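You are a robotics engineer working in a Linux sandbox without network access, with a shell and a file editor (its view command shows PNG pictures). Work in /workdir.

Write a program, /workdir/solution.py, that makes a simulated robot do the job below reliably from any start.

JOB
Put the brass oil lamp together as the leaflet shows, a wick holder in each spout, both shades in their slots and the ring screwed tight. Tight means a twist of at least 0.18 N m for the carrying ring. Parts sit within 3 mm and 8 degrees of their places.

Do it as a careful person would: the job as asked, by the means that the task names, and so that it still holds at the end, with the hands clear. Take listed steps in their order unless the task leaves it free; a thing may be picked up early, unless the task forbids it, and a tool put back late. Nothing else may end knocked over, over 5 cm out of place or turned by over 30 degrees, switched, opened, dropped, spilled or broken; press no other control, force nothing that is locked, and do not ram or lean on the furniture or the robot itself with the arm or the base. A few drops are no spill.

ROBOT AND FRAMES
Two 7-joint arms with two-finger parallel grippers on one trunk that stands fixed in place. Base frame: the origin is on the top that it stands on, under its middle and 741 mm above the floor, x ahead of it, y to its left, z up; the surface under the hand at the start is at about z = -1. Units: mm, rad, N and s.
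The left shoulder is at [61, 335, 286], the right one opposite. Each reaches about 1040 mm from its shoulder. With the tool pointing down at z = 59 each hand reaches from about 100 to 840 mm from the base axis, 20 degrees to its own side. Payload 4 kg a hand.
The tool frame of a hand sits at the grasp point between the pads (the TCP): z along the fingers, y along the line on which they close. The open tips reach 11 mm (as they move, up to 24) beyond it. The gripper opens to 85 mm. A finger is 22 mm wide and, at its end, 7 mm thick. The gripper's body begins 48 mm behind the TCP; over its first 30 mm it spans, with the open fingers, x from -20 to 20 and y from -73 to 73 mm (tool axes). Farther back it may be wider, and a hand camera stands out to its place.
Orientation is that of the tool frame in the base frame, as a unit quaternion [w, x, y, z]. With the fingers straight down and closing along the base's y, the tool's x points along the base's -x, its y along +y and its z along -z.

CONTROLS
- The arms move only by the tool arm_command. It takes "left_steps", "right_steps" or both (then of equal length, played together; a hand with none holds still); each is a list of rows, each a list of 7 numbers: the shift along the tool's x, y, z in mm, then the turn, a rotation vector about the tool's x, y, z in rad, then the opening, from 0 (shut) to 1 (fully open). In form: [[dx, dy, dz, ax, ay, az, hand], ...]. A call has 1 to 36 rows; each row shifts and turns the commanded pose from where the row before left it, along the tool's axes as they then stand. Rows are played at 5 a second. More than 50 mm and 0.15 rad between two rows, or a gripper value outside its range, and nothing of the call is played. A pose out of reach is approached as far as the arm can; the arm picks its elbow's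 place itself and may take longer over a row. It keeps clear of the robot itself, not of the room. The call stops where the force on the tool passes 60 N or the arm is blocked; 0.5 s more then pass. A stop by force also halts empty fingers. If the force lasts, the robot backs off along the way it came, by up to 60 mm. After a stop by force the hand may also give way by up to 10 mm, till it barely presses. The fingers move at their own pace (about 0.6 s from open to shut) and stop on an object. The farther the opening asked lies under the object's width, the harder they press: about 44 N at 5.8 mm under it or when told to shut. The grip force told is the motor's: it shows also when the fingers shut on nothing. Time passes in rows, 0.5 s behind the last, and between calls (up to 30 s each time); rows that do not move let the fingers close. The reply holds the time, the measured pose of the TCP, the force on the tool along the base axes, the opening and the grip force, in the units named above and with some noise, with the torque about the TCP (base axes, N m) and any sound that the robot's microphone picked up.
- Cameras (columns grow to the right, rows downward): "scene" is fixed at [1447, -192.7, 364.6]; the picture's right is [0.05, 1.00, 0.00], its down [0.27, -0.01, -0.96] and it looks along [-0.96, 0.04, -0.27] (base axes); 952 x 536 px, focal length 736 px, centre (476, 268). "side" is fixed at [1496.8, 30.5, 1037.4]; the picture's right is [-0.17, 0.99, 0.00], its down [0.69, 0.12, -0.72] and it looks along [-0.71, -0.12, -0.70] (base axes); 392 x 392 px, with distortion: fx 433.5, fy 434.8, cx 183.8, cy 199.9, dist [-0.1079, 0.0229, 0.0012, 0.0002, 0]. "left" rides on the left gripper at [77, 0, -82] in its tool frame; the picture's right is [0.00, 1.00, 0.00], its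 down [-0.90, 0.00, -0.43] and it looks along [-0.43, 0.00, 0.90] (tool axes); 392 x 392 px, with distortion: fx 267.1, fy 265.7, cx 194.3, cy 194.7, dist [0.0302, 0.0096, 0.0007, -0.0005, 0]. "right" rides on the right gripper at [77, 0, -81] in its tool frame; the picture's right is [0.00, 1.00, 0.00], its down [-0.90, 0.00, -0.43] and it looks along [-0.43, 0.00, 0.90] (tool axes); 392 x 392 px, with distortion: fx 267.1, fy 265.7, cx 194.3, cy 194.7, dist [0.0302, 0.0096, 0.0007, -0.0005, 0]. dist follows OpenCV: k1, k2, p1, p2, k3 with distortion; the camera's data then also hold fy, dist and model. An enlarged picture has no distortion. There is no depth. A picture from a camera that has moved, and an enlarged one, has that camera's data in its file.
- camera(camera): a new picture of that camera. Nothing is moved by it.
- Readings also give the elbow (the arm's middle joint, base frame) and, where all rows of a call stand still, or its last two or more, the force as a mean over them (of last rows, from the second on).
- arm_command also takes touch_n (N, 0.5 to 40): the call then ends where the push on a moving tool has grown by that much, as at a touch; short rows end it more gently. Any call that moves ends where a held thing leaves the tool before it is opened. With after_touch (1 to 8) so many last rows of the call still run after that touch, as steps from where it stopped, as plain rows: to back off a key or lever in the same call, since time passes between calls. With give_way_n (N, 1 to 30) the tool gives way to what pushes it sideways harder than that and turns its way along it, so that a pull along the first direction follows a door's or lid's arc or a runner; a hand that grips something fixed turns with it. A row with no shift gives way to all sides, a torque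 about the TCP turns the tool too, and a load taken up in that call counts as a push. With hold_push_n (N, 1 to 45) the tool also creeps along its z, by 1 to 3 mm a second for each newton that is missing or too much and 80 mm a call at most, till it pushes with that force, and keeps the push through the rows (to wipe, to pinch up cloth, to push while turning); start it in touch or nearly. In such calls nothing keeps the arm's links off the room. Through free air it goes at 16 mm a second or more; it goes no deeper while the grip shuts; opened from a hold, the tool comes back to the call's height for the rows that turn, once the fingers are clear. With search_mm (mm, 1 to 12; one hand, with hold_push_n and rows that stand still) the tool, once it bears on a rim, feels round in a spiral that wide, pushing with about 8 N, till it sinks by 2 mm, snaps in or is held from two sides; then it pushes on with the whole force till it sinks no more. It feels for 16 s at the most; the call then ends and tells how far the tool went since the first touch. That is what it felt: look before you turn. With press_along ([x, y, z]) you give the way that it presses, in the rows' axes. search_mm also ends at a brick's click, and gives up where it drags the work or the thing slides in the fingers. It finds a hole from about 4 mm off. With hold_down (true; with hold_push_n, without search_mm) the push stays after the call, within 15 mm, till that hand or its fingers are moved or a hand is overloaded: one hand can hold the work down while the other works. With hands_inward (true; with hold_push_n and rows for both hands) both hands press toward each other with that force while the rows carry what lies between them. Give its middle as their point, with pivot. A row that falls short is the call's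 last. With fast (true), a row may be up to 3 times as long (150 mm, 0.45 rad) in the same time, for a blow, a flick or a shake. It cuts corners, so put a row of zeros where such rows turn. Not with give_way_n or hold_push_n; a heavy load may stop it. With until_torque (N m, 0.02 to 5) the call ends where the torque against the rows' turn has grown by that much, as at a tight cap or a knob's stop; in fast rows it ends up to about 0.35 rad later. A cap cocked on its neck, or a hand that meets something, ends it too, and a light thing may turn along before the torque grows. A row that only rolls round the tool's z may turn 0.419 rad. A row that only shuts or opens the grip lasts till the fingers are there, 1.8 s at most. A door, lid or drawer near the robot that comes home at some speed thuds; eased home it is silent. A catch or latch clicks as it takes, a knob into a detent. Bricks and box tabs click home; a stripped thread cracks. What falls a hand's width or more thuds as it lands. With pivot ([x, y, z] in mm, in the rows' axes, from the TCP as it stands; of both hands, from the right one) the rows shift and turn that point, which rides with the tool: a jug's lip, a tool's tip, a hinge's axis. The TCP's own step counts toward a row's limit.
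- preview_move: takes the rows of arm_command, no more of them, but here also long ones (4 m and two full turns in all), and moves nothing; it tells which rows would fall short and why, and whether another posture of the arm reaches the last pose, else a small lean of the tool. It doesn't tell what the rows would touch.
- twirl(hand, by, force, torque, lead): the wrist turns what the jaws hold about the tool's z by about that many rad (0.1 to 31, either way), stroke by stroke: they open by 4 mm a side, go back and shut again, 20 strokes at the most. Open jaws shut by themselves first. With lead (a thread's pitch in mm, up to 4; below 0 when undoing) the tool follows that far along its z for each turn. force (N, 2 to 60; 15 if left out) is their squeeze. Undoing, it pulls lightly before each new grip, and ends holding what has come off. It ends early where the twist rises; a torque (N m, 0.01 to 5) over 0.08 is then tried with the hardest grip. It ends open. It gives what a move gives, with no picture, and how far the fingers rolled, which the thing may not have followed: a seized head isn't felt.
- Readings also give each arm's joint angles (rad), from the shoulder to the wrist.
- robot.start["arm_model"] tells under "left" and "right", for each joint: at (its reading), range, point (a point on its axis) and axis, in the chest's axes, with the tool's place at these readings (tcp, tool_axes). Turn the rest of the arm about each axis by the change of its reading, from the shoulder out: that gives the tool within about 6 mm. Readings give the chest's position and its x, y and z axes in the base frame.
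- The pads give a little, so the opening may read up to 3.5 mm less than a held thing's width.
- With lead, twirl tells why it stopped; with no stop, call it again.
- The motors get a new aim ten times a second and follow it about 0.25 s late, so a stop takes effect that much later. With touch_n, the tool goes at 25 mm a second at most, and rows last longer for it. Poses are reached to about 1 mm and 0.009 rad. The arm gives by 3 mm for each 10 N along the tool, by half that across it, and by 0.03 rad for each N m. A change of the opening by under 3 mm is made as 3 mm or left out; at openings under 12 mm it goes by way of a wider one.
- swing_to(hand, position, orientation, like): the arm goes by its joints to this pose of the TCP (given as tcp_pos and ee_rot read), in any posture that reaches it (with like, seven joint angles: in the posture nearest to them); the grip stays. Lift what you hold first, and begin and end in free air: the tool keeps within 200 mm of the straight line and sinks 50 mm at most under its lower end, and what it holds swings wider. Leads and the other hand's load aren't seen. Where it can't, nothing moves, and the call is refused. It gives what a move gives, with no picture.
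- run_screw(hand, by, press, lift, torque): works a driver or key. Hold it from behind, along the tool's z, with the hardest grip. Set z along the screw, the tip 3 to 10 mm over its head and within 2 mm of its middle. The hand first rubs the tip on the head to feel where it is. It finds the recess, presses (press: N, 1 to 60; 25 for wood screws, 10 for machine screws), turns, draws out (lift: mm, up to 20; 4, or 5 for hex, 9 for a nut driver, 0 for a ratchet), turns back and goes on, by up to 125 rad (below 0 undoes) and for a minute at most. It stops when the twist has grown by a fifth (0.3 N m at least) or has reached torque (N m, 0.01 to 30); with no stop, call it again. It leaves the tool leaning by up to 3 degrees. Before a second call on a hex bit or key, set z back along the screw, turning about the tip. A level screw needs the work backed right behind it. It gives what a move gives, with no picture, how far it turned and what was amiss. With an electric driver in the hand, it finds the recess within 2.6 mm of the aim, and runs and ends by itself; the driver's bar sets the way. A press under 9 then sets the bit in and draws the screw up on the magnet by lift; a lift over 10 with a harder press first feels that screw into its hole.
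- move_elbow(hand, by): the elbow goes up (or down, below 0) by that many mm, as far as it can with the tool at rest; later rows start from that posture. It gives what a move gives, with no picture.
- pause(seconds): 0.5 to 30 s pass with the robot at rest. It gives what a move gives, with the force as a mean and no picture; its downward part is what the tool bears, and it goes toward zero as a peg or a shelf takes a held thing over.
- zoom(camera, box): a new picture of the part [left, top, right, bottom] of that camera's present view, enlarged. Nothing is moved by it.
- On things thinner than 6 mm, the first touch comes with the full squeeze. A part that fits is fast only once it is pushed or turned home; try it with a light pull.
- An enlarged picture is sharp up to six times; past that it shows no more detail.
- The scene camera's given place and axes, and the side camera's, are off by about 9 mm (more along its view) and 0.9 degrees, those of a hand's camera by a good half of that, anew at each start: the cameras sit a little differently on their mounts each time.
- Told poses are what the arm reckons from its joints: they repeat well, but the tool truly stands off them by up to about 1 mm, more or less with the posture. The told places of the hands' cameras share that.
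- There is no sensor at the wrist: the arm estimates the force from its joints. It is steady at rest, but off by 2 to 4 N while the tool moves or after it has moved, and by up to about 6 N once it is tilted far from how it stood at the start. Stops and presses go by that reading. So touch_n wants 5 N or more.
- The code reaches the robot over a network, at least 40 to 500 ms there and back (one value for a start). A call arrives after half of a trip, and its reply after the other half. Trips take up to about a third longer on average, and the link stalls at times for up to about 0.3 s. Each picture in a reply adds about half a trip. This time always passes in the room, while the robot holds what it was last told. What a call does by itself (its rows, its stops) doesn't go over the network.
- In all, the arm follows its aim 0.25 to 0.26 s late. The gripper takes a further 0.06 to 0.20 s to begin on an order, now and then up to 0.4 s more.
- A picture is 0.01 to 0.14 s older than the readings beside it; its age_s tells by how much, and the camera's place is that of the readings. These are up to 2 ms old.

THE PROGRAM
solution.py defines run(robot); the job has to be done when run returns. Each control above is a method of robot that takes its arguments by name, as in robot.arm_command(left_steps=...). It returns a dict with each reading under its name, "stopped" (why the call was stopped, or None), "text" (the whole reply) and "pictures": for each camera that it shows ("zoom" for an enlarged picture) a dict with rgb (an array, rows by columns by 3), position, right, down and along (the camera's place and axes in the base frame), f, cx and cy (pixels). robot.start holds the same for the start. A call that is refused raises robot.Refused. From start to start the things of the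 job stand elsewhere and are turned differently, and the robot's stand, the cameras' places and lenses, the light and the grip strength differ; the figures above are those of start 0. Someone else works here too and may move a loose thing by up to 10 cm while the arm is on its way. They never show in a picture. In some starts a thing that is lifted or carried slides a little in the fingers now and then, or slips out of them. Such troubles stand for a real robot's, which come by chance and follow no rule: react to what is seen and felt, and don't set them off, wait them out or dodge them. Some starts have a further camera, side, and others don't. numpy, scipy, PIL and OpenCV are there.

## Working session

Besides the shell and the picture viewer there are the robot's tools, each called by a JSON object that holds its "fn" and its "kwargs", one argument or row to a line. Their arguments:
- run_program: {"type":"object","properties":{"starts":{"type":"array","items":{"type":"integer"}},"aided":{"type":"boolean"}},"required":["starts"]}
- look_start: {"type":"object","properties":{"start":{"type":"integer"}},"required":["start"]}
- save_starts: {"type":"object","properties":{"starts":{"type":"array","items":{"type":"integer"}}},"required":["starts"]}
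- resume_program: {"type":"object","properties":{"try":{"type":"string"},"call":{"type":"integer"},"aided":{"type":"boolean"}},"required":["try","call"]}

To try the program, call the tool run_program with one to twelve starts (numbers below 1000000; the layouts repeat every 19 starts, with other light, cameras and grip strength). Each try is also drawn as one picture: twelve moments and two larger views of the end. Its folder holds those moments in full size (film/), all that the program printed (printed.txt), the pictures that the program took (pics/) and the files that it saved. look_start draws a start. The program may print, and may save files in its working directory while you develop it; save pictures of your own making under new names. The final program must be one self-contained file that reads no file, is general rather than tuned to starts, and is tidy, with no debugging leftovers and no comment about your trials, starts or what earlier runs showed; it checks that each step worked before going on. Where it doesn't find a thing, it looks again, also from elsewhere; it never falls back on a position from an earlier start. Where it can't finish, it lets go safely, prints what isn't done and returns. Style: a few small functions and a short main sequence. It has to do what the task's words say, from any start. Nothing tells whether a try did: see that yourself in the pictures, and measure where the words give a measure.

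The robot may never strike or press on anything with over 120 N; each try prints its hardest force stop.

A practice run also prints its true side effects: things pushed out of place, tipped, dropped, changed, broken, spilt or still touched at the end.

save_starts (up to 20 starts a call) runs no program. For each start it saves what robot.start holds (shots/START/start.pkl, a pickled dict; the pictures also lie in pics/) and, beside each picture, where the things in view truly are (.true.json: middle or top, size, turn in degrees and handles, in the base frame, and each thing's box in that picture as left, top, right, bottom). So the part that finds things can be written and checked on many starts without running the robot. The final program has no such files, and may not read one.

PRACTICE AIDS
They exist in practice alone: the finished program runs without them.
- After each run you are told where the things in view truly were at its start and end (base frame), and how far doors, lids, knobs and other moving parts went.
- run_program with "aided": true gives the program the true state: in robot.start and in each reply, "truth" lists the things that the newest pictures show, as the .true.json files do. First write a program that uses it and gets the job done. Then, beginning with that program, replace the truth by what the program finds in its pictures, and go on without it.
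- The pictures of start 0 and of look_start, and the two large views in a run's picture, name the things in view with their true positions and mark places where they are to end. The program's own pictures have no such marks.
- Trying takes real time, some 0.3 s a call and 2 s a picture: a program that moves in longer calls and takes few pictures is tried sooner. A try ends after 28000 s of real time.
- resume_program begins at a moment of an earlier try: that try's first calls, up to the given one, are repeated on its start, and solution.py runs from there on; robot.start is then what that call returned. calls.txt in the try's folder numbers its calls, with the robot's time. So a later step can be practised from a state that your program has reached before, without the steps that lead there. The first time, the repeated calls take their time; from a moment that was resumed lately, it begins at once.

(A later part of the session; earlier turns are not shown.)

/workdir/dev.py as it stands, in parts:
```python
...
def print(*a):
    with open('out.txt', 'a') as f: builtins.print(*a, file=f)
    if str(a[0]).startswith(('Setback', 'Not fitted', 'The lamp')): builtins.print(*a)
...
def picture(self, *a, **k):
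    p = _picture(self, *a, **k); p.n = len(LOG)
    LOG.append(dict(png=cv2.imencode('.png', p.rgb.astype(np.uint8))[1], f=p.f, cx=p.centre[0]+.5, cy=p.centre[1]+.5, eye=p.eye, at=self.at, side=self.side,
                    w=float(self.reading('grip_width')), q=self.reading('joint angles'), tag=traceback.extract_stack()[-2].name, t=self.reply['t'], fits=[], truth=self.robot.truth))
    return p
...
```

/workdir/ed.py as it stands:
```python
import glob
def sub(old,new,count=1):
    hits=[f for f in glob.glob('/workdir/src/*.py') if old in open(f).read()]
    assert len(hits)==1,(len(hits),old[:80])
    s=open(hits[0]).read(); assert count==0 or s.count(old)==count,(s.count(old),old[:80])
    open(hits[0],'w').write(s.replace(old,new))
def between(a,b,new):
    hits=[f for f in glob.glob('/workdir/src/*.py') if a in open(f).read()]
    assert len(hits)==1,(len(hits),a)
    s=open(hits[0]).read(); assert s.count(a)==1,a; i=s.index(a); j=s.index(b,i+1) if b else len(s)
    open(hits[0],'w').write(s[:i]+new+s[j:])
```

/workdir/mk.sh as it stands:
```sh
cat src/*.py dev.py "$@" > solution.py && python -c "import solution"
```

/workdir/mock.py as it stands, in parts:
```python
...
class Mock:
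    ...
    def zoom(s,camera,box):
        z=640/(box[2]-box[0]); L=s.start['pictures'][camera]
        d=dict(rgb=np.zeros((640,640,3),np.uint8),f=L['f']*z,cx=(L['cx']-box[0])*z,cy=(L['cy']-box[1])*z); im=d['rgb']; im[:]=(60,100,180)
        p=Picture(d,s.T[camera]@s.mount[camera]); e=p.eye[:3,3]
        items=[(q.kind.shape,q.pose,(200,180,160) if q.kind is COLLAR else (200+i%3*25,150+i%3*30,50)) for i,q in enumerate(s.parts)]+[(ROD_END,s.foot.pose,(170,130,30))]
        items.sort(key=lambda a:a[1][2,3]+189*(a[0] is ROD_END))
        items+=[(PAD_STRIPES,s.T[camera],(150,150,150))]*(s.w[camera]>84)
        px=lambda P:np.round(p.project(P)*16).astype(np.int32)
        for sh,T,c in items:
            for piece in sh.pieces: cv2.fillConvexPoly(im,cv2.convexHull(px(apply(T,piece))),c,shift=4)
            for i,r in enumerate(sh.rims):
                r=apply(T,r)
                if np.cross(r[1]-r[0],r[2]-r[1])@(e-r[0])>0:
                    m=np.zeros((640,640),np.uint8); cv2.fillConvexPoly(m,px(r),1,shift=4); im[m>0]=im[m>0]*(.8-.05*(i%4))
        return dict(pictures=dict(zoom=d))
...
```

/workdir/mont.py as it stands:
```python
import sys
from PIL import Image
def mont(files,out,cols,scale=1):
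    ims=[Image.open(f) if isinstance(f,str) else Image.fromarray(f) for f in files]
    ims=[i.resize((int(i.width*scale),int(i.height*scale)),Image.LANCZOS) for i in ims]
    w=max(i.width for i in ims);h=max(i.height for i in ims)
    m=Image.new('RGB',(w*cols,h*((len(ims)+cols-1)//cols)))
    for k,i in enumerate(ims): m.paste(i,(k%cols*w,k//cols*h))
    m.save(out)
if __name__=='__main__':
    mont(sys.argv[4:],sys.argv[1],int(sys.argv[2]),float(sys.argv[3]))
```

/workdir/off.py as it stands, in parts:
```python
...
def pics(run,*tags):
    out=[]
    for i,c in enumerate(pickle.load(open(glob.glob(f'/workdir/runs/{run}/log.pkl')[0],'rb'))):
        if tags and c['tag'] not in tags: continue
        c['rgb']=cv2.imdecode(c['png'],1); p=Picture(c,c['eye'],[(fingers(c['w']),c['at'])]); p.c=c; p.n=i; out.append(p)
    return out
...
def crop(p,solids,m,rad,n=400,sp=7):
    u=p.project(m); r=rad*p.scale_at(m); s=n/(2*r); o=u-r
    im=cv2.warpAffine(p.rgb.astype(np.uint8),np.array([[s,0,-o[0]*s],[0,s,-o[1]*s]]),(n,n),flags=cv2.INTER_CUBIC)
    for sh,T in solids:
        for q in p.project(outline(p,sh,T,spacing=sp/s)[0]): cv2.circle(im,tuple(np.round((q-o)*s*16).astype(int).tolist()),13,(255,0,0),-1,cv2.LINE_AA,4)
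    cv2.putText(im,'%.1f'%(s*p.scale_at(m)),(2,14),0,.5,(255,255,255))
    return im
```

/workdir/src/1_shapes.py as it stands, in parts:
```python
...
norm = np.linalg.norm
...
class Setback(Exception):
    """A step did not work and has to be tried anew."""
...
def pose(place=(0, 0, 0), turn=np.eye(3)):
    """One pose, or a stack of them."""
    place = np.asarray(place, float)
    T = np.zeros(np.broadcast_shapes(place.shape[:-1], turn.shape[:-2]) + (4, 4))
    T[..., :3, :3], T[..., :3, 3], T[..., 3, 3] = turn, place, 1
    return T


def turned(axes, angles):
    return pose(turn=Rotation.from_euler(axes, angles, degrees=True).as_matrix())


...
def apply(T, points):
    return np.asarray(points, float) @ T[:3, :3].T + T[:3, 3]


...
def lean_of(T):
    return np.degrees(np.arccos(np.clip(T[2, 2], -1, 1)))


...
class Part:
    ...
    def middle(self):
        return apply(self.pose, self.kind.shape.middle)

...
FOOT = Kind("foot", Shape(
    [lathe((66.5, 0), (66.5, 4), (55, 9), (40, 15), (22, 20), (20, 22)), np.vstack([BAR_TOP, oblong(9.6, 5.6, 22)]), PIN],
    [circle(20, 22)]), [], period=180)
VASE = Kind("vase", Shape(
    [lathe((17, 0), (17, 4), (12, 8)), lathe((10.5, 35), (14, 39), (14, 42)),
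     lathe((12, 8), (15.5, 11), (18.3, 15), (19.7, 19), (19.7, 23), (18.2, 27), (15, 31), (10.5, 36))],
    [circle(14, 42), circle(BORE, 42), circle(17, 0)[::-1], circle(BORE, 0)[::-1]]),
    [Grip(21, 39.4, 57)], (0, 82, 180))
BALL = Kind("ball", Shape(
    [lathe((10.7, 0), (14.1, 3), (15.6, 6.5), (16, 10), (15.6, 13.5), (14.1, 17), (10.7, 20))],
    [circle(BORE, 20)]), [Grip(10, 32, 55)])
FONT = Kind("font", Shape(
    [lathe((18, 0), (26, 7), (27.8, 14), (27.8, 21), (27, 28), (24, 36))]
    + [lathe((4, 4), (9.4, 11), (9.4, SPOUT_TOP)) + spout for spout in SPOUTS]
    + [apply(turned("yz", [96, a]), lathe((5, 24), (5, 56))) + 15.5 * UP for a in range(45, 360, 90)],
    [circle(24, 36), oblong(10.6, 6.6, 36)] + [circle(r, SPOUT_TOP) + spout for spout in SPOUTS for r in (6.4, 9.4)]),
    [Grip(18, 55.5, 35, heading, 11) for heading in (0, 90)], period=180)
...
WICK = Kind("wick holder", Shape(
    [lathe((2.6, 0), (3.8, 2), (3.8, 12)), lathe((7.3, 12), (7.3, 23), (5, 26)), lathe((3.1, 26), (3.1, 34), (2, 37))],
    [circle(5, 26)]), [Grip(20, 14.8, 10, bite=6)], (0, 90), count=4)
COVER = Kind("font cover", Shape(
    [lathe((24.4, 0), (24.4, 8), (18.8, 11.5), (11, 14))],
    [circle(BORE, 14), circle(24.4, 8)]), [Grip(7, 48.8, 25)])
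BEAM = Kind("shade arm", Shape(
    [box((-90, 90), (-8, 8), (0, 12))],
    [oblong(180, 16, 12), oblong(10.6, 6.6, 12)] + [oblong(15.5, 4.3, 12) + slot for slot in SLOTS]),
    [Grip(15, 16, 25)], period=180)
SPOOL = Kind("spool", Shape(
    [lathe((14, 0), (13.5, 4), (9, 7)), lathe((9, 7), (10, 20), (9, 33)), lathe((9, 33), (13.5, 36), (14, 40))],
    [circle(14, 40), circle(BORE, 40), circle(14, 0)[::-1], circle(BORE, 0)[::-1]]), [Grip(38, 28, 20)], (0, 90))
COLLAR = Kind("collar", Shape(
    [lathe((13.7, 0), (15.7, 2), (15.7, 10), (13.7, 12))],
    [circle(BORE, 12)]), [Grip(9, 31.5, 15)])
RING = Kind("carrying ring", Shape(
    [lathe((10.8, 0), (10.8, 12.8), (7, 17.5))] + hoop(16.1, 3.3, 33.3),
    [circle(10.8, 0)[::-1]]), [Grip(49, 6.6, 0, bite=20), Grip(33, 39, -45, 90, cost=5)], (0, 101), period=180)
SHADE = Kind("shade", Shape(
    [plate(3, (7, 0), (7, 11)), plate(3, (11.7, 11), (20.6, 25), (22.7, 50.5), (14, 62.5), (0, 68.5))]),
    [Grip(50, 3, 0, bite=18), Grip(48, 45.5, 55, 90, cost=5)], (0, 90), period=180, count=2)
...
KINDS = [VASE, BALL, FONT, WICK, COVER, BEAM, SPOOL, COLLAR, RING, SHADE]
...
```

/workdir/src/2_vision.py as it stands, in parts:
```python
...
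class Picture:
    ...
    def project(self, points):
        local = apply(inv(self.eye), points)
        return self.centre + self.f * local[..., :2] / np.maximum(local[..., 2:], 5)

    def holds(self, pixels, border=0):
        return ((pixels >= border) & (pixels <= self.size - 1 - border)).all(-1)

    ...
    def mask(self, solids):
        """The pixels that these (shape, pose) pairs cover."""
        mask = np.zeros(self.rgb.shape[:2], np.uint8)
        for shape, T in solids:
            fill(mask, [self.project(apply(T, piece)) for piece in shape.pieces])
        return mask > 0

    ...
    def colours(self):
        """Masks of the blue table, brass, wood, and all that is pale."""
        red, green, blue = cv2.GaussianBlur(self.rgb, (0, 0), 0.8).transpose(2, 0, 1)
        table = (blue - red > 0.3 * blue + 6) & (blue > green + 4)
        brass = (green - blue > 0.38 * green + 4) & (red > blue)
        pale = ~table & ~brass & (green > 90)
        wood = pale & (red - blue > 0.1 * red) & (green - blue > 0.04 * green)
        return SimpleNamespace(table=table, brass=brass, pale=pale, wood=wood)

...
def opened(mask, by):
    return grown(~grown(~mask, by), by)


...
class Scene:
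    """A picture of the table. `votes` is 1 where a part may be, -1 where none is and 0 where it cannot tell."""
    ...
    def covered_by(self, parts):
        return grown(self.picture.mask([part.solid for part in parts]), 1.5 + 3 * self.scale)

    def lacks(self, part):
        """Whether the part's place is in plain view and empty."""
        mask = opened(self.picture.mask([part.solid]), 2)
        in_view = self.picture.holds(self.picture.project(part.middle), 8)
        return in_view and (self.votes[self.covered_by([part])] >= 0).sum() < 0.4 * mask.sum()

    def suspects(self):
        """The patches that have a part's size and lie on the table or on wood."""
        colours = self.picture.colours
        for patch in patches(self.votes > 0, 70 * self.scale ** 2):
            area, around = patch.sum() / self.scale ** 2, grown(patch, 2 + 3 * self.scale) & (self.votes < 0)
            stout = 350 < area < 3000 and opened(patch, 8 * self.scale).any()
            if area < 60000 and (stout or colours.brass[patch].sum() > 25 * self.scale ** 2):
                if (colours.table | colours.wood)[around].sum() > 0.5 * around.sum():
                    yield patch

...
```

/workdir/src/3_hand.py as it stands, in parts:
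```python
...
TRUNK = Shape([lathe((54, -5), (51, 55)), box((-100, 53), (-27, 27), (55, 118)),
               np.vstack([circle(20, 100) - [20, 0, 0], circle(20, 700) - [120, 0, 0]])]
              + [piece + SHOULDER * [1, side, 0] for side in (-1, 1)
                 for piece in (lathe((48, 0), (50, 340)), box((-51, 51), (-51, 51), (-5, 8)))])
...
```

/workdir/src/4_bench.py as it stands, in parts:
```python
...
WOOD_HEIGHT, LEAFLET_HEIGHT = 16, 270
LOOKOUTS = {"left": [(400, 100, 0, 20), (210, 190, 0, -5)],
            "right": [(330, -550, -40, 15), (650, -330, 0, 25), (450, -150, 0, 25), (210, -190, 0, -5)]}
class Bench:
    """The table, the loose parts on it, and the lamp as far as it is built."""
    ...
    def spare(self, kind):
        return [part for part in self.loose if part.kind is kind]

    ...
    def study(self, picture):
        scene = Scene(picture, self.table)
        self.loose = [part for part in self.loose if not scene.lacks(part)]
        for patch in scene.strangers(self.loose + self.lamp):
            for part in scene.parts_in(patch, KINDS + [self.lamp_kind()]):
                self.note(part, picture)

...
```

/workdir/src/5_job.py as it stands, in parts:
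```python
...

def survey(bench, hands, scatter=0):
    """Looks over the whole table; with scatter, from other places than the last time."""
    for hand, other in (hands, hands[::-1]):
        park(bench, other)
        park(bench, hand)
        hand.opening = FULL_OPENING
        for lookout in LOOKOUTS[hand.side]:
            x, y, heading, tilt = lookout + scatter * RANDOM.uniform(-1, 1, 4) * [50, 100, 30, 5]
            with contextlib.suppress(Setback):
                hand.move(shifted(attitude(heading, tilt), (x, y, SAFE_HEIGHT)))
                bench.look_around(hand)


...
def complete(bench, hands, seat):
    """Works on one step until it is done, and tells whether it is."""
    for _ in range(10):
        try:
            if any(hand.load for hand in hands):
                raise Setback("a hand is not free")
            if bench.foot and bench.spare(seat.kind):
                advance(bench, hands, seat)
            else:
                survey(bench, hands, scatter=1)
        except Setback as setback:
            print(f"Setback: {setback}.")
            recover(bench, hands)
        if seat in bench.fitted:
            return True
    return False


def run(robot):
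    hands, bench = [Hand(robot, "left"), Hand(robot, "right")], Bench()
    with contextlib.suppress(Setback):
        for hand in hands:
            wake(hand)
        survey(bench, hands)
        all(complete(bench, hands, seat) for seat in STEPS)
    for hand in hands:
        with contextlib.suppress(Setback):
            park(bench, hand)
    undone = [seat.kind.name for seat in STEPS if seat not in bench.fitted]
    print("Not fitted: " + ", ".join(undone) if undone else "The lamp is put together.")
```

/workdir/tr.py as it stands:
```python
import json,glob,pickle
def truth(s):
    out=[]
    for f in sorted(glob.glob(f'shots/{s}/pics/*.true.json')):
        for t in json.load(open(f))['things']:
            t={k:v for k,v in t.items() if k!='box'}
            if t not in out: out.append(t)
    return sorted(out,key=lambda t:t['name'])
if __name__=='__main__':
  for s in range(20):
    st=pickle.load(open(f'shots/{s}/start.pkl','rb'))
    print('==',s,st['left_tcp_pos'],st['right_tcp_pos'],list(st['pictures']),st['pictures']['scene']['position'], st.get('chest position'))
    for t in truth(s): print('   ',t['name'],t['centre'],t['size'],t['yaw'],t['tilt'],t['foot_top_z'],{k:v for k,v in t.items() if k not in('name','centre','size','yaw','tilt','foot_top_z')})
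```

```bash
cd /workdir && cat > sv.py <<'EOF'
"""replay of surveys: python sv.py RUNPREFIX starts..."""
import sys
from off import *
from tr import truth
NAMES=dict(foot=FOOT,vase=VASE,ball=BALL,wick=WICK,cover=COVER,arm=BEAM,spool=SPOOL,collar=COLLAR,ring=RING)
def kind_of(t): return FONT if t['name']=='oil font' else SHADE if t['name']=='lamp shade' else next((v for a,v in NAMES.items() if a in t['name'].split() and 'board' not in t['name']),None)
def state(b,tr):
    out=''
    for t in tr:
        out+='#' if any(p.kind is kind_of(t) and norm(p.middle[:2]-t['centre'][:2])<12 for p in b.loose+b.lamp) else '.'
    return out+' '+str([(p.kind.name[:5],*p.middle[:2].round().astype(int).tolist(),round(lean_of(p.pose))) for p in b.loose if not any(p.kind is kind_of(t) and norm(p.middle[:2]-t['centre'][:2])<12 for t in tr)])
if __name__=='__main__':
  for s in sys.argv[2:]:
    tr=[t for t in truth(int(s)%19) if kind_of(t)]; b=Bench(); last=''; hist=[]
    for p in pics(f'{sys.argv[1]}_start{s}'):
        if p.c['tag']=='take': break
        if p.c['tag']!='look_around': continue
        p.screens.append((TRUNK,pose()))
        if p.f<600 and not p.c['fits']:
            sc=Scene(p,b.table); b.loose=[q for q in b.loose if not sc.lacks(q)]; o='O'
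        else: b.study(p); o='z'
        hist.append((p,o,state(b,tr)))
    print(s,hist[-1][2])
    for i,t in enumerate(tr):
        if hist[-1][2][i]=='.': print('   ',t['name'],t['centre'],' '.join(f"{o}{p.n}{st[i]}" for p,o,st in hist if p.holds(p.project(t['centre']))))
EOF
(python sv.py 011 0 1 3 > /tmp/o1 &  python sv.py 011 8 13 19 > /tmp/o2; wait); cat /tmp/o1 /tmp/o2
```

```text
0 ###########.### []
    wick holder [537.0, -231.0, 17.0] O15. O22.
1 #.##.########## []
    carrying ring [305.0, 317.0, -1.0] O4. z6. O10. z12.
    lamp shade [172.0, 85.0, 31.0] O4. z7# O10# z11# O21# O24.
3 ####.##.####.## [('shade', 642, -204, 1)]
    lamp shade [340.0, 40.0, 35.0] O4. z9# z10# O23#
    shade arm [696.0, -262.0, 2.0] O16. z17. z18# O23. z24.
    wick holder [310.0, 241.0, 14.0] O4. z6# O11.
8 ####..#.####### []
    lamp shade [230.0, 23.0, 31.0] O4. z8. z9# z10# O13# z14# O31# O33. z36.
    lamp shade [198.0, 88.0, 31.0] O4. z8. z9# O13# z14# z18# O31# O33. z36.
    shade arm [682.0, -465.0, -3.0] O19. z20. O26. z28# O31.
13 #######.####.## []
    shade arm [661.0, -276.0, -4.0] O19. z20# O23. z24.
    wick holder [109.0, -167.0, 9.0] O4. O14. z18. O26.
19 #######.##..### []
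    shade arm [816.0, -222.0, 5.0] O18. z20# O25.
    wick holder [161.0, -184.0, 17.0] O4. O15. O25. O28.
    wick holder [537.0, -231.0, 17.0] O4. z9. O18. O25.
```

```bash
cd /workdir && cat > /tmp/v.py <<'EOF'
import sys; sys.path.insert(0,'/workdir')
from off import *
ims=[]
for s,n,c,rad in ((0,15,(537,-231,17),70),(0,22,(537,-231,17),70),(1,6,(305,317,-1),50),(1,24,(172,85,31),70),(3,23,(696,-262,2),130),(3,11,(310,241,14),50),(8,33,(230,23,31),90),(8,31,(682,-465,0),130),(13,18,(109,-167,9),40),(13,26,(109,-167,9),50),(19,28,(161,-184,17),50),(19,25,(537,-231,17),50)):
    p=pics(f'011_start{s}')[n]; p.screens.append((TRUNK,pose())); sc=Scene(p,-4)
    a=crop(p,[],np.array(c),rad,200); p.rgb=np.dstack([(sc.votes>0)*255,p.colours.brass*255,(sc.votes==0)*255]); ims.append(np.hstack([a,crop(p,[],np.array(c),rad,200)]))
mont(ims,'/tmp/a.png',3)
EOF
python /tmp/v.py
```

```text
(no output)
```

View /tmp/a.png

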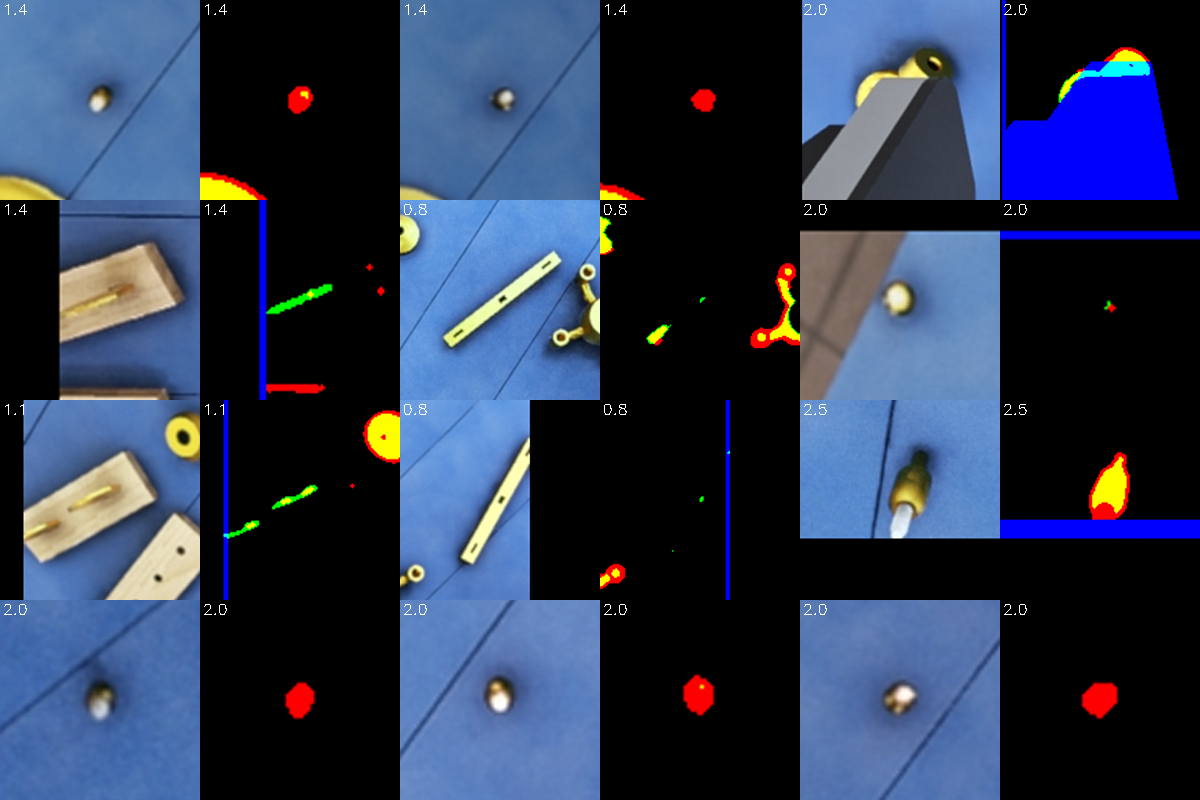

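```bash
cd /workdir && cat > /tmp/v.py <<'EOF'
import sys; sys.path.insert(0,'/workdir')
from sv import *
for s in (0,1,3,8,13,19,5,7):
    tr=truth(s%19); P=pics(f'011_start{s}','look_around'); row=''
    for nm,off in (('shade arm',(40,0,6)),('wooden collar',(11,0,6)),('lamp shade',(0,14,-22))):
        t=[t for t in tr if t['name']==nm][0]; q=apply(pose(t['centre'])@turned('z',t['yaw']),off); cs=[]
        for p in P:
            u=p.project(q)
            if p.holds(u,5) and not p.mask(p.screens)[int(u[1]),int(u[0])]: cs.append(cv2.GaussianBlur(p.rgb,(0,0),.8)[int(round(u[1])),int(round(u[0]))].astype(int))
        cs.sort(key=lambda c:-c[1]); row+=f' {nm[-6:]}: '+' '.join(','.join(map(str,c)) for c in cs[:3])
    print(s,row)
EOF
python /tmp/v.py
```

```text
0  de arm: 213,192,67 210,189,65 collar: 71,75,87 65,72,91 58,64,81  shade: 205,189,141 196,179,148 195,178,147
1  de arm: 201,168,47 189,159,52 176,146,44 collar: 104,103,104 98,96,99 94,93,96  shade: 187,163,128 176,127,39 168,108,19
3  de arm: 241,254,169 247,254,156 244,248,105 collar: 83,84,91 67,69,80 72,69,73  shade: 200,200,168 207,188,149 196,178,142
8  de arm: 254,254,179 252,243,121 239,234,132 collar: 94,95,106 91,90,99 89,89,98  shade: 238,227,117 223,209,172 215,201,164
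13  de arm: 246,252,181 235,237,157 238,220,69 collar: 107,103,103 76,72,71 67,63,62  shade: 251,243,175 244,236,171 212,192,129
19  de arm: 254,223,80 249,206,74 collar: 87,94,120 50,58,84 41,47,70  shade: 211,188,136 225,188,146 194,170,138
5  de arm: 237,218,115 231,211,105 183,156,46 collar: 112,120,145 85,85,99 84,84,100  shade: 184,168,143 167,150,120 173,105,26
7  de arm: 254,254,185 254,254,171 254,254,160 collar: 82,75,72 75,71,70 72,67,67  shade: 184,161,121 176,157,125 175,156,115
```

```bash
cd /workdir && python - <<'EOF'
from ed import *
sub("brass = (green - blue > 0.38 * green + 4) & (red > blue)","brass = (green - blue > 0.38 * green + 4) & (red > blue) | (green > 215) & (2 * green - red - blue > 45)")
sub("stout = 350 < area < 3000 and opened(patch, 8 * self.scale).any()","stout = area < 3000 and opened(patch, 5 * self.scale).any()")
between('    def lacks(self, part):','    def suspects(self):','''    def lacks(self, part):
        """Whether the bare table shows at the part's place."""
        mask = opened(self.picture.mask([part.solid]), 2)
        bare = self.picture.colours.table & ~self.hidden
        return (self.covered_by([part]) & ~bare).sum() < 0.3 * mask.sum()

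''')
sub('''        survey(bench, hands)
        all(''','''        for scatter in (0, 1, 1):
            if not bench.foot or any(map(bench.missing, KINDS)):
                survey(bench, hands, scatter)
        all(''')
sub("def survey(bench, hands, scatter=0):","def survey(bench, hands, scatter):")
sub('''"left": [(400, 100, 0, 20), (210, 190, 0, -5)]''','''"left": [(400, 100, 0, 20), (210, 190, 35, -5)]''')
s=open('mock.py').read().replace('(200,180,160)','(70,66,66)'); open('mock.py','w').write(s)
EOF
sh mk.sh; (python sv.py 011 0 1 3 8 13 19 > /tmp/o1 &  python mock.py 4 lamp:5 move:1; wait); cat /tmp/o1;  grep -v '^#' /tmp/mock4/out.txt | grep -E '==|!!|error|table|Error|File' | cut -c1-100 | tail -22
```

```text
Setback: the ball is no longer there.
Setback: the lamp is not where it was.
Setback: the lamp is not where it was.
Setback: the lamp is not where it was.
The lamp is put together.
0 ###########.### []
    wick holder [537.0, -231.0, 17.0] O15. O22.
1 #.############# []
    carrying ring [305.0, 317.0, -1.0] O4. z6. O10. z12.
3 ############### []
8 ############### []
13 ############.## []
    wick holder [109.0, -167.0, 9.0] O4. O14. z18. O26.
19 ##########..### []
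    wick holder [161.0, -184.0, 17.0] O4. O15. O25. O28.
    wick holder [537.0, -231.0, 17.0] O4. z9. O18. O25.
== font [ 714.49 -463.59   -2.4 ] [177.07  -0.    -0.  ] cpu 63 call 127
== wick holder [ 288.93 -167.5    -3.98] [ 0. -0.  0.] cpu 67 call 154
== wick holder [299.89 122.41  -3.98] [-0. -0.  0.] cpu 71 call 180
   !! look_at_seat the lamp is not where it was
   !! advance the lamp is not where it was
== wick holder [362.96 100.43  -3.98] [-0. -0.  0.] cpu 78 call 209
   !! look_at_seat the lamp is not where it was
   !! advance the lamp is not where it was
== wick holder [376.91 154.42  -3.99] [ 0. -0. -0.] cpu 84 call 238
   !! look_at_seat the lamp is not where it was
   !! advance the lamp is not where it was
== wick holder [ 420.   -550.     -2.17] [-75.   0.   0.] cpu 90 call 267
== wick holder [ 360.   -410.     -2.17] [-105.    0.    0.] cpu 93 call 290
== wick holder [ 580.   -530.     -2.17] [-30.   0.   0.] cpu 97 call 313
== font cover [ 363.93 -242.92   -2.03] [ 0.  0. -0.] cpu 100 call 336
== shade arm [ 845.44 -279.2    -2.39] [153.99  -0.     0.  ] cpu 104 call 363
== spool [447.94 -68.6   -3.92] [-0.  0.  0.] cpu 108 call 390
== collar [255.8  196.54  -3.95] [-0.  0.  0.] cpu 113 call 414
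== carrying ring [ 388.83 -134.44    9.18] [-75.94  -0.21 101.19] cpu 117 call 437
== carrying ring [500.    70.    -2.17] [-15.   0.   0.] cpu 120 call 460
== shade [257.11  21.56   1.02] [129.71   0.06  -0.45] cpu 124 call 534
== shade [210.04  76.46   1.03] [129.8    0.27  -0.35] cpu 126 call 557
```

```bash
cd /workdir && python - <<'EOF'
from ed import *
sub('''    for _ in range(10):
        try:
            if any(hand.load for hand in hands):
                raise Setback("a hand is not free")
            if bench.foot and bench.spare(seat.kind):''','''    for attempt in range(12):
        try:
            if any(hand.load for hand in hands):
                raise Setback("a hand is not free")
            if bench.foot and bench.spare(seat.kind) and attempt % 3 != 2:''')
EOF
sh mk.sh
```

```text
(no output)
```

{"fn": "run_program", "kwargs": {
  "starts": [0,1,5,6,7,13,19],
  "aided": true
}}

```text
start 0: the program ran to its end; ended at 852 s after 485 calls; force stops 0; side effects: none; picture: runs/012_start0/film.png
truly, at the start (base frame, mm): lamp foot middle [407.0, -155.0, 104.0], turned 144.0 degrees; vase turning middle [583.0, -25.0, 20.0], turned 152.0 degrees; ball turning middle [317.0, -40.0, 9.0], turned -113.0 degrees; oil font middle [690.0, -364.0, 17.0], turned -143.0 degrees; wick holder middle [161.0, -184.0, 17.0], turned -129.0 degrees; wick holder middle [537.0, -231.0, 17.0], turned -129.0 degrees; wick holder middle [459.0, 63.0, 17.0], turned -48.0 degrees; wick holder middle [330.0, -213.0, 17.0], turned 72.0 degrees; font cover middle [440.0, 6.0, 6.0], turned -46.0 degrees; shade arm middle [816.0, -222.0, 5.0], turned -7.0 degrees; lamp shade middle [279.0, 65.0, 38.0], turned 164.0 degrees; lamp shade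 middle [210.0, 85.0, 38.0], turned 164.0 degrees; spool turning middle [300.0, 143.0, 19.0], turned -132.0 degrees; wooden collar middle [82.0, -39.0, 5.0], turned 155.0 degrees; carrying ring middle [388.0, 69.0, 7.0], turned -34.0 degrees; oil lamp leaflet middle [563.0, -509.0, 132.0], turned 147.0 degrees
truly, at the end (base frame, mm): lamp foot middle [407.0, -155.0, 104.0], turned 144.0 degrees; vase turning middle [408.0, -155.0, 42.0], turned 140.0 degrees; ball turning middle [408.0, -156.0, 73.0], turned -74.0 degrees; oil font middle [408.0, -155.0, 101.0], turned 145.0 degrees; wick holder middle [398.0, -94.0, 119.0], turned -133.0 degrees; wick holder middle [347.0, -165.0, 119.0], turned -118.0 degrees; wick holder middle [418.0, -216.0, 119.0], turned -38.0 degrees; wick holder middle [468.0, -145.0, 119.0], turned 61.0 degrees; font cover middle [406.0, -155.0, 126.0], turned -51.0 degrees; shade arm middle [408.0, -155.0, 139.0], turned -40.0 degrees; lamp shade middle [353.0, -109.0, 168.0], turned 140.0 degrees; lamp shade middle [463.0, -201.0, 168.0], turned 140.0 degrees; spool turning middle [407.0, -156.0, 165.0], turned -142.0 degrees; wooden collar middle [407.0, -155.0, 191.0], turned -132.0 degrees; carrying ring middle [407.0, -155.0, 224.0], turned 3.0 degrees; oil lamp leaflet middle [563.0, -509.0, 132.0], turned 147.0 degrees
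The lamp is put together.

start 1: the program ran to its end; ended at 874 s after 662 calls; force stops 0; side effects: lamp wick2 on the floor; picture: runs/012_start1/film.png
truly, at the start (base frame, mm): lamp foot middle [171.0, -132.0, 96.0], turned 90.0 degrees; vase turning middle [-2.0, -217.0, 12.0], turned -51.0 degrees; ball turning middle [198.0, 316.0, 1.0], turned 62.0 degrees; oil font middle [177.0, -419.0, 9.0], turned -84.0 degrees; wick holder middle [78.0, -53.0, 10.0], turned -162.0 degrees; wick holder middle [191.0, 261.0, 10.0], turned -110.0 degrees; wick holder middle [165.0, -2.0, 10.0], turned -158.0 degrees; wick holder middle [7.0, -88.0, 10.0], turned -37.0 degrees; font cover middle [286.0, -476.0, -2.0], turned 133.0 degrees; shade arm middle [315.0, -223.0, -3.0], turned -93.0 degrees; lamp shade middle [172.0, 85.0, 31.0], turned 107.0 degrees; lamp shade middle [152.0, 154.0, 31.0], turned 107.0 degrees; spool turning middle [244.0, 238.0, 11.0], turned 154.0 degrees; wooden collar middle [279.0, -53.0, -3.0], turned 21.0 degrees; carrying ring middle [305.0, 317.0, -1.0], turned -137.0 degrees
truly, at the end (base frame, mm): lamp foot middle [171.0, -132.0, 96.0], turned 90.0 degrees; vase turning middle [172.0, -132.0, 34.0], turned -51.0 degrees; ball turning middle [171.0, -131.0, 65.0], turned 49.0 degrees; oil font middle [171.0, -131.0, 93.0], turned -90.0 degrees; wick holder middle [215.0, -88.0, 112.0], turned -146.0 degrees; wick holder middle [127.0, -175.0, 112.0], turned -32.0 degrees; wick holder middle [665.0, -444.0, -741.0], turned -103.0 degrees; wick holder middle [127.0, -88.0, 112.0], turned -8.0 degrees; font cover middle [171.0, -131.0, 118.0], turned 136.0 degrees; shade arm middle [171.0, -131.0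, 131.0], turned -89.0 degrees; lamp shade middle [172.0, 85.0, 31.0], turned 107.0 degrees; lamp shade middle [152.0, 154.0, 31.0], turned 107.0 degrees; spool turning middle [171.0, -131.0, 157.0], turned -175.0 degrees; wooden collar middle [171.0, -132.0, 183.0], turned 7.0 degrees; carrying ring middle [255.0, 151.0, -1.0], turned -90.0 degrees
Setback: the carrying ring is not as it was.
Setback: the carrying ring is not as it was.
Setback: the carrying ring is not as it was.
Setback: the carrying ring is not as it was.
Not fitted: carrying ring, shade, shade

start 5: the program ran to its end; ended at 718 s after 547 calls; force stops 0; side effects: none; picture: runs/012_start5/film.png
truly, at the start (base frame, mm): lamp foot middle [352.0, -408.0, 105.0], turned 26.0 degrees; vase turning middle [586.0, -523.0, 21.0], turned -96.0 degrees; ball turning middle [102.0, -152.0, 10.0], turned 19.0 degrees; oil font middle [486.0, -599.0, 18.0], turned 46.0 degrees; wick holder middle [322.0, 24.0, 18.0], turned 111.0 degrees; wick holder middle [348.0, 77.0, 18.0], turned -30.0 degrees; wick holder middle [481.0, -149.0, 18.0], turned 84.0 degrees; wick holder middle [395.0, 83.0, 18.0], turned -155.0 degrees; font cover middle [357.0, -95.0, 7.0], turned -9.0 degrees; shade arm middle [478.0, -249.0, 6.0], turned 114.0 degrees; lamp shade middle [223.0, 22.0, 39.0], turned 129.0 degrees; lamp shade middle [177.0, 77.0, 39.0], turned 129.0 degrees; spool turning middle [384.0, -199.0, 20.0], turned -28.0 degrees; wooden collar middle [109.0, -210.0, 6.0], turned -134.0 degrees; carrying ring middle [290.0, 151.0, 8.0], turned -10.0 degrees; oil lamp leaflet middle [203.0, -593.0, 132.0], turned 125.0 degrees
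truly, at the end (base frame, mm): lamp foot middle [352.0, -409.0, 105.0], turned 26.0 degrees; vase turning middle [352.0, -409.0, 43.0], turned -120.0 degrees; ball turning middle [353.0, -410.0, 74.0], turned 87.0 degrees; oil font middle [352.0, -408.0, 102.0], turned 30.0 degrees; wick holder middle [336.0, -468.0, 120.0], turned 110.0 degrees; wick holder middle [292.0, -392.0, 120.0], turned -30.0 degrees; wick holder middle [368.0, -349.0, 120.0], turned 99.0 degrees; wick holder middle [412.0, -425.0, 120.0], turned -154.0 degrees; font cover middle [357.0, -95.0, 7.0], turned -9.0 degrees; shade arm middle [478.0, -249.0, 6.0], turned 114.0 degrees; lamp shade middle [223.0, 22.0, 39.0], turned 129.0 degrees; lamp shade middle [177.0, 77.0, 39.0], turned 129.0 degrees; spool turning middle [339.0, 49.0, 20.0], turned -23.0 degrees; wooden collar middle [109.0, -210.0, 6.0], turned -134.0 degrees; carrying ring middle [290.0, 151.0, 8.0], turned -10.0 degrees; oil lamp leaflet middle [203.0, -593.0, 132.0], turned 125.0 degrees
Setback: the font is not in the hand.
Not fitted: font cover, shade arm, spool, collar, carrying ring, shade, shade

start 6: the program ran to its end; ended at 1190 s after 883 calls; force stops 0; side effects: none; picture: runs/012_start6/film.png
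truly, at the start (base frame, mm): lamp foot middle [364.0, -155.0, 100.0], turned -36.0 degrees; vase turning middle [577.0, -18.0, 16.0], turned -81.0 degrees; ball turning middle [6.0, 123.0, 5.0], turned -93.0 degrees; oil font middle [670.0, -306.0, 13.0], turned 38.0 degrees; wick holder middle [91.0, -48.0, 3.0], turned 164.0 degrees; wick holder middle [290.0, -24.0, 14.0], turned 58.0 degrees; wick holder middle [454.0, -65.0, 14.0], turned 57.0 degrees; wick holder middle [326.0, 166.0, 14.0], turned -43.0 degrees; font cover middle [502.0, -243.0, 2.0], turned 10.0 degrees; shade arm middle [697.0, -123.0, 1.0], turned -20.0 degrees; lamp shade middle [263.0, 64.0, 35.0], turned 144.0 degrees; lamp shade middle [205.0, 106.0, 35.0], turned 144.0 degrees; spool turning middle [389.0, 6.0, 15.0], turned 145.0 degrees; wooden collar middle [35.0, 182.0, 1.0], turned 38.0 degrees; carrying ring middle [260.0, 198.0, 3.0], turned 164.0 degrees; oil lamp leaflet middle [458.0, -507.0, 128.0], turned 149.0 degrees
truly, at the end (base frame, mm): lamp foot middle [364.0, -155.0, 100.0], turned -37.0 degrees; vase turning middle [365.0, -154.0, 38.0], turned -92.0 degrees; ball turning middle [365.0, -155.0, 69.0], turned -8.0 degrees; oil font middle [365.0, -155.0, 97.0], turned -34.0 degrees; wick holder middle [304.0, -166.0, 115.0], turned 157.0 degrees; wick holder middle [425.0, -142.0, 116.0], turned 53.0 degrees; wick holder middle [377.0, -216.0, 116.0], turned 71.0 degrees; wick holder middle [353.0, -93.0, 116.0], turned -60.0 degrees; font cover middle [365.0, -154.0, 122.0], turned 8.0 degrees; shade arm middle [365.0, -154.0, 135.0], turned -36.0 degrees; lamp shade middle [267.0, 69.0, 35.0], turned 144.0 degrees; lamp shade middle [307.0, -112.0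, 165.0], turned 144.0 degrees; spool turning middle [365.0, -154.0, 161.0], turned 139.0 degrees; wooden collar middle [364.0, -154.0, 187.0], turned 45.0 degrees; carrying ring middle [364.0, -155.0, 220.0], turned 62.0 degrees; oil lamp leaflet middle [458.0, -507.0, 128.0], turned 149.0 degrees
Setback: the shade is not as it was.
Setback: the shade is not as it was.
Not fitted: shade

start 7: the program ran to its end; ended at 1212 s after 757 calls; force stops 0; side effects: none; picture: runs/012_start7/film.png
truly, at the start (base frame, mm): lamp foot middle [535.0, -120.0, 96.0], turned -65.0 degrees; vase turning middle [361.0, -16.0, 12.0], turned -75.0 degrees; ball turning middle [394.0, 64.0, 1.0], turned 101.0 degrees; oil font middle [666.0, -237.0, 9.0], turned -150.0 degrees; wick holder middle [66.0, 40.0, 10.0], turned 30.0 degrees; wick holder middle [222.0, 67.0, 10.0], turned 63.0 degrees; wick holder middle [319.0, 74.0, 10.0], turned 77.0 degrees; wick holder middle [213.0, -52.0, 10.0], turned -129.0 degrees; font cover middle [467.0, 149.0, -2.0], turned 89.0 degrees; shade arm middle [578.0, -363.0, -3.0], turned -62.0 degrees; lamp shade middle [253.0, 142.0, 31.0], turned 138.0 degrees; lamp shade middle [199.0, 190.0, 31.0], turned 138.0 degrees; spool turning middle [405.0, -71.0, 11.0], turned 25.0 degrees; wooden collar middle [88.0, 242.0, -3.0], turned -8.0 degrees; carrying ring middle [364.0, 167.0, -1.0], turned -29.0 degrees; oil lamp leaflet middle [415.0, -500.0, 124.0], turned 141.0 degrees
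truly, at the end (base frame, mm): lamp foot middle [535.0, -121.0, 96.0], turned -65.0 degrees; vase turning middle [536.0, -121.0, 34.0], turned -98.0 degrees; ball turning middle [535.0, -122.0, 65.0], turned 128.0 degrees; oil font middle [535.0, -121.0, 93.0], turned 117.0 degrees; wick holder middle [594.0, -140.0, 112.0], turned -80.0 degrees; wick holder middle [554.0, -62.0, 111.0], turned 61.0 degrees; wick holder middle [476.0, -102.0, 112.0], turned 77.0 degrees; wick holder middle [516.0, -179.0, 112.0], turned -146.0 degrees; font cover middle [536.0, -121.0, 118.0], turned 73.0 degrees; shade arm middle [535.0, -121.0, 131.0], turned -69.0 degrees; lamp shade middle [253.0, 142.0, 31.0], turned 138.0 degrees; lamp shade middle [199.0, 190.0, 31.0], turned 138.0 degrees; spool turning middle [535.0, -121.0, 157.0], turned 31.0 degrees; wooden collar middle [535.0, -121.0, 183.0], turned -166.0 degrees; carrying ring middle [364.0, 167.0, -1.0], turned -29.0 degrees; oil lamp leaflet middle [415.0, -500.0, 124.0], turned 141.0 degrees
Setback: the collar does not go home.
Setback: the collar does not sit in its place.
Not fitted: collar, carrying ring, shade, shade

start 13: the program ran to its end; ended at 619 s after 444 calls; force stops 0; side effects: lamp wick1 on the floor; picture: runs/012_start13/film.png
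truly, at the start (base frame, mm): lamp foot middle [424.0, -165.0, 95.0], turned 33.0 degrees; vase turning middle [467.0, -31.0, 11.0], turned 49.0 degrees; ball turning middle [562.0, -151.0, 0.0], turned 168.0 degrees; oil font middle [536.0, -441.0, 8.0], turned -172.0 degrees; wick holder middle [-23.0, 158.0, 9.0], turned 145.0 degrees; wick holder middle [328.0, -87.0, 9.0], turned 21.0 degrees; wick holder middle [109.0, -167.0, 9.0], turned 101.0 degrees; wick holder middle [111.0, 264.0, 9.0], turned -1.0 degrees; font cover middle [517.0, -289.0, -3.0], turned -166.0 degrees; shade arm middle [661.0, -276.0, -4.0], turned -30.0 degrees; lamp shade middle [315.0, 68.0, 30.0], turned 139.0 degrees; lamp shade middle [260.0, 115.0, 30.0], turned 139.0 degrees; spool turning middle [381.0, 15.0, 10.0], turned 61.0 degrees; wooden collar middle [238.0, -136.0, -4.0], turned -1.0 degrees; carrying ring middle [195.0, 202.0, -2.0], turned 37.0 degrees; shade block middle [288.0, 92.0, -2.0], turned 139.0 degrees
truly, at the end (base frame, mm): lamp foot middle [424.0, -165.0, 95.0], turned 33.0 degrees; vase turning middle [424.0, -164.0, 33.0], turned 54.0 degrees; ball turning middle [423.0, -164.0, 64.0], turned -170.0 degrees; oil font middle [424.0, -164.0, 92.0], turned -145.0 degrees; wick holder middle [346.0, 12.0, -2.0], turned -54.0 degrees; wick holder middle [-64.0, 2237.0, -742.0], turned 11.0 degrees; wick holder middle [413.0, -225.0, 111.0], turned 91.0 degrees; wick holder middle [528.0, -225.0, -2.0], turned 89.0 degrees; font cover middle [424.0, -165.0, 117.0], turned -163.0 degrees; shade arm middle [424.0, -165.0, 130.0], turned 33.0 degrees; lamp shade middle [315.0, 68.0, 30.0], turned 139.0 degrees; lamp shade middle [260.0, 115.0, 30.0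], turned 139.0 degrees; spool turning middle [423.0, -166.0, 156.0], turned 63.0 degrees; wooden collar middle [424.0, -166.0, 182.0], turned -17.0 degrees; carrying ring middle [281.0, -50.0, 18.0], turned -75.0 degrees; shade block middle [287.0, 92.0, -2.0], turned 139.0 degrees
Setback: the carrying ring is not in the hand.
Setback: the right arm cannot swing there.
Setback: the left hand is boxed in.
Setback: the left hand is boxed in.
Setback: the left hand is boxed in.
Setback: the left hand is boxed in.
Setback: the left hand is boxed in.
Setback: the left hand is boxed in.
Setback: the left hand is boxed in.
Setback: the left hand is boxed in.
Not fitted: carrying ring, shade, shade

start 19: the program ran to its end; ended at 781 s after 496 calls; force stops 0; side effects: none; picture: runs/012_start19/film.png
truly, at the start (base frame, mm): lamp foot middle [407.0, -155.0, 101.0], turned 144.0 degrees; vase turning middle [583.0, -25.0, 17.0], turned 152.0 degrees; ball turning middle [317.0, -40.0, 6.0], turned -113.0 degrees; oil font middle [690.0, -364.0, 14.0], turned -143.0 degrees; wick holder middle [161.0, -184.0, 14.0], turned -129.0 degrees; wick holder middle [537.0, -231.0, 14.0], turned -129.0 degrees; wick holder middle [459.0, 63.0, 14.0], turned -48.0 degrees; wick holder middle [330.0, -213.0, 14.0], turned 72.0 degrees; font cover middle [440.0, 6.0, 3.0], turned -46.0 degrees; shade arm middle [816.0, -222.0, 2.0], turned -7.0 degrees; lamp shade middle [279.0, 65.0, 35.0], turned 164.0 degrees; lamp shade middle [210.0, 85.0, 35.0], turned 164.0 degrees; spool turning middle [300.0, 143.0, 16.0], turned -132.0 degrees; wooden collar middle [82.0, -39.0, 2.0], turned 155.0 degrees; carrying ring middle [388.0, 69.0, 4.0], turned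 -34.0 degrees; oil lamp leaflet middle [563.0, -509.0, 129.0], turned 147.0 degrees
truly, at the end (base frame, mm): lamp foot middle [407.0, -152.0, 101.0], turned -25.0 degrees; vase turning middle [407.0, -152.0, 39.0], turned -33.0 degrees; ball turning middle [407.0, -151.0, 70.0], turned 119.0 degrees; oil font middle [407.0, -152.0, 98.0], turned -24.0 degrees; wick holder middle [314.0, -100.0, 3.0], turned 66.0 degrees; wick holder middle [464.0, -130.0, 116.0], turned 51.0 degrees; wick holder middle [563.0, -44.0, 3.0], turned 104.0 degrees; wick holder middle [473.0, -207.0, 3.0], turned 97.0 degrees; font cover middle [407.0, -152.0, 123.0], turned 119.0 degrees; shade arm middle [407.0, -152.0, 136.0], turned 156.0 degrees; lamp shade middle [342.0, -122.0, 165.0], turned 155.0 degrees; lamp shade middle [473.0, -182.0, 165.0], turned 156.0 degrees; spool turning middle [408.0, -151.0, 162.0], turned 54.0 degrees; wooden collar middle [407.0, -153.0, 188.0], turned 57.0 degrees; carrying ring middle [407.0, -152.0, 221.0], turned 178.0 degrees; oil lamp leaflet middle [563.0, -509.0, 129.0], turned 147.0 degrees
The lamp is put together.
```

```bash
cd /workdir; for s in 19 13; do echo S$s; grep -v '^#' runs/012_start$s/out.txt | awk '/== wick/{f=1} /== font cover/{f=0} f' | grep -E 'in hand|home|seated|seat ' | sed 's/ q \[.*\( [0-9. ]\{4\}\)\]/\1/; s/  */ /g' | cut -c1-150; done
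```

```text
S19
 in hand moved [ 0.12 0.04 -0.75] [0.03 0.28 0.01] err [ 0.39 -0.11 -0.71] true yaw 65.0 tilt 0 pic 46 0.86
 seat [ 470.12 -146.66 96.81] [143.19 0. 0. ] moved [0.92 1. ] 0.1 err [ 0.81 0.51 -1.19] true yaw 143.0 tilt 0 pic 47 0.83
 home True [ 0.51 0.86 -1.2 ]
 seated True [0.74 0.59 2.03] [-0.01 -1.02 -0.02] err [ 1.12 0.34 -0.69] true yaw 66.0 tilt 0 pic 48 0.95
 in hand moved [-0.32 -0.13 -0.88] [0.09 0.39 0.02] err [ 0.31 0.37 -0.86] true yaw -40.0 tilt 0 pic 50 0.82
 seat [ 417.15 -217.35 96.81] [144.65 0. 0. ] moved [-0.48 -0.55] 1.5 err [-0.23 -0.28 -1.19] true yaw 144.0 tilt 0 pic 51 0.81
 home True [ 0.75 -0.23 -0.28]
 seated True [ 1.18 -0.01 1.79] [ 0.28 -0.94 0.13] err [ 0.15 -0.35 -0.69] true yaw -39.0 tilt 0 pic 52 0.95
 in hand moved [ 0.05 0.49 -0.95] [-0.14 0.44 -0.03] err [ 0.41 -0.02 -0.6 ] true yaw -134.0 tilt 0 pic 54 0.91
 seat [398.77 -94.61 96.81] [143.37 0. 0. ] moved [2.38 0.61] 1.3 err [-0.21 0.11 -1.19] true yaw 144.0 tilt 0 pic 55 0.9 
 home True [ 0.62 -0.37 -0.41]
 seated True [ 2.19 -1.3 1.92] [ 0.19 -1.06 -0.34] err [-0.23 1.39 -0.69] true yaw -134.0 tilt 0 pic 56 0.97
 in hand moved [-0.1 0.32 -1.06] [0.03 0.39 0. ] err [0.79 0.31 0.06] true yaw -136.0 tilt 0 pic 58 0.86
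 seat [ 347.08 -166.94 96.81] [144.65 0. 0. ] moved [ 0.57 -2.03] 1.3 err [ 0.14 0.44 -1.19] true yaw 145.0 tilt 0 pic 59 0.85
 home True [-0.4 0.04 -0.46]
 seated True [1.63 0.38 1.67] [ 0.03 -1.2 0.08] err [-0.92 0.06 -0.69] true yaw -137.0 tilt 0 pic 60 0.97
S13
 in hand moved [0.47 0.13 0.5 ] [ 0.32 -0.2 0.06] err [-0.14 0.39 0.23] true yaw -6.0 tilt 1 pic 45 0.81
 seat [ 436.98 -103.1 93.16] [-146.72 0. 0. ] moved [0.55 1.92] 0.3 err [0.39 0.25 1.16] true yaw -147.0 tilt 0 pic 46 0.73
 home True [-0.07 -1.04 -2.41]
 seated True [ 0.98 -1.96 -0.12] [-0.18 -0.49 -0.06] err [0.98 1.9 0.66] true yaw -5.0 tilt 0 pic 47 0.91
 in hand moved [ 0.45 0.3 -0.87] [-0.11 -0.12 -0.09] err [ 0.85 -0.46 0.81] true yaw -13.0 tilt 0 pic 49 0.89
 seat [ 485.48 -179.19 93.16] [-147. 0. 0.] moved [ 0.44 -2.85] 0.3 err [ 0.89 -1.31 1.16] true yaw -147.0 tilt 0 pic 50 0.9 
 home True [ 0.32 -0.25 -1.49]
 seated True [-0.8 0.15 1.4 ] [-0.11 0.5 -0.55] err [ 1.48 -1.19 0.66] true yaw -13.0 tilt 0 pic 51 0.97
 in hand moved [-0.37 0.43 -0.16] [ 0.26 -0.09 0.05] err [ 1.02 -0.32 1.16] true yaw 73.0 tilt 0 pic 53 0.82
 seat [ 363.54 -152.42 93.16] [-146.82 0. 0. ] moved [-0.77 1.01] 0.2 err [ 1.17 -0.11 1.16] true yaw -147.0 tilt 0 pic 54 0.93
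 home True [-0.11 0.49 -0.8 ]
 seated True [-0.12 -0.24 1.48] [-0.15 -0.85 0.4 ] err [ 0.54 -0.42 0.66] true yaw 75.0 tilt 0 pic 55 0.95
 in hand moved [0.09 1.08 0.5 ] [ 0.72 -0.27 0.13] err [ 0.52 0.13 -0.12] true yaw 90.0 tilt 1 pic 57 0.82
 seat [ 412.29 -225.65 93.16] [-146.82 0. 0. ] moved [0.81 0.09] 0.0 err [ 0.98 -0.02 1.16] true yaw -147.0 tilt 0 pic 58 0.86
 home True [-0.06 -0.42 -2.18]
 seated True [-0.79 0.62 0.17] [ 0.16 -0.66 -0.12] err [ 0.29 -0.65 0.66] true yaw 91.0 tilt 0 pic 59 0.92
```

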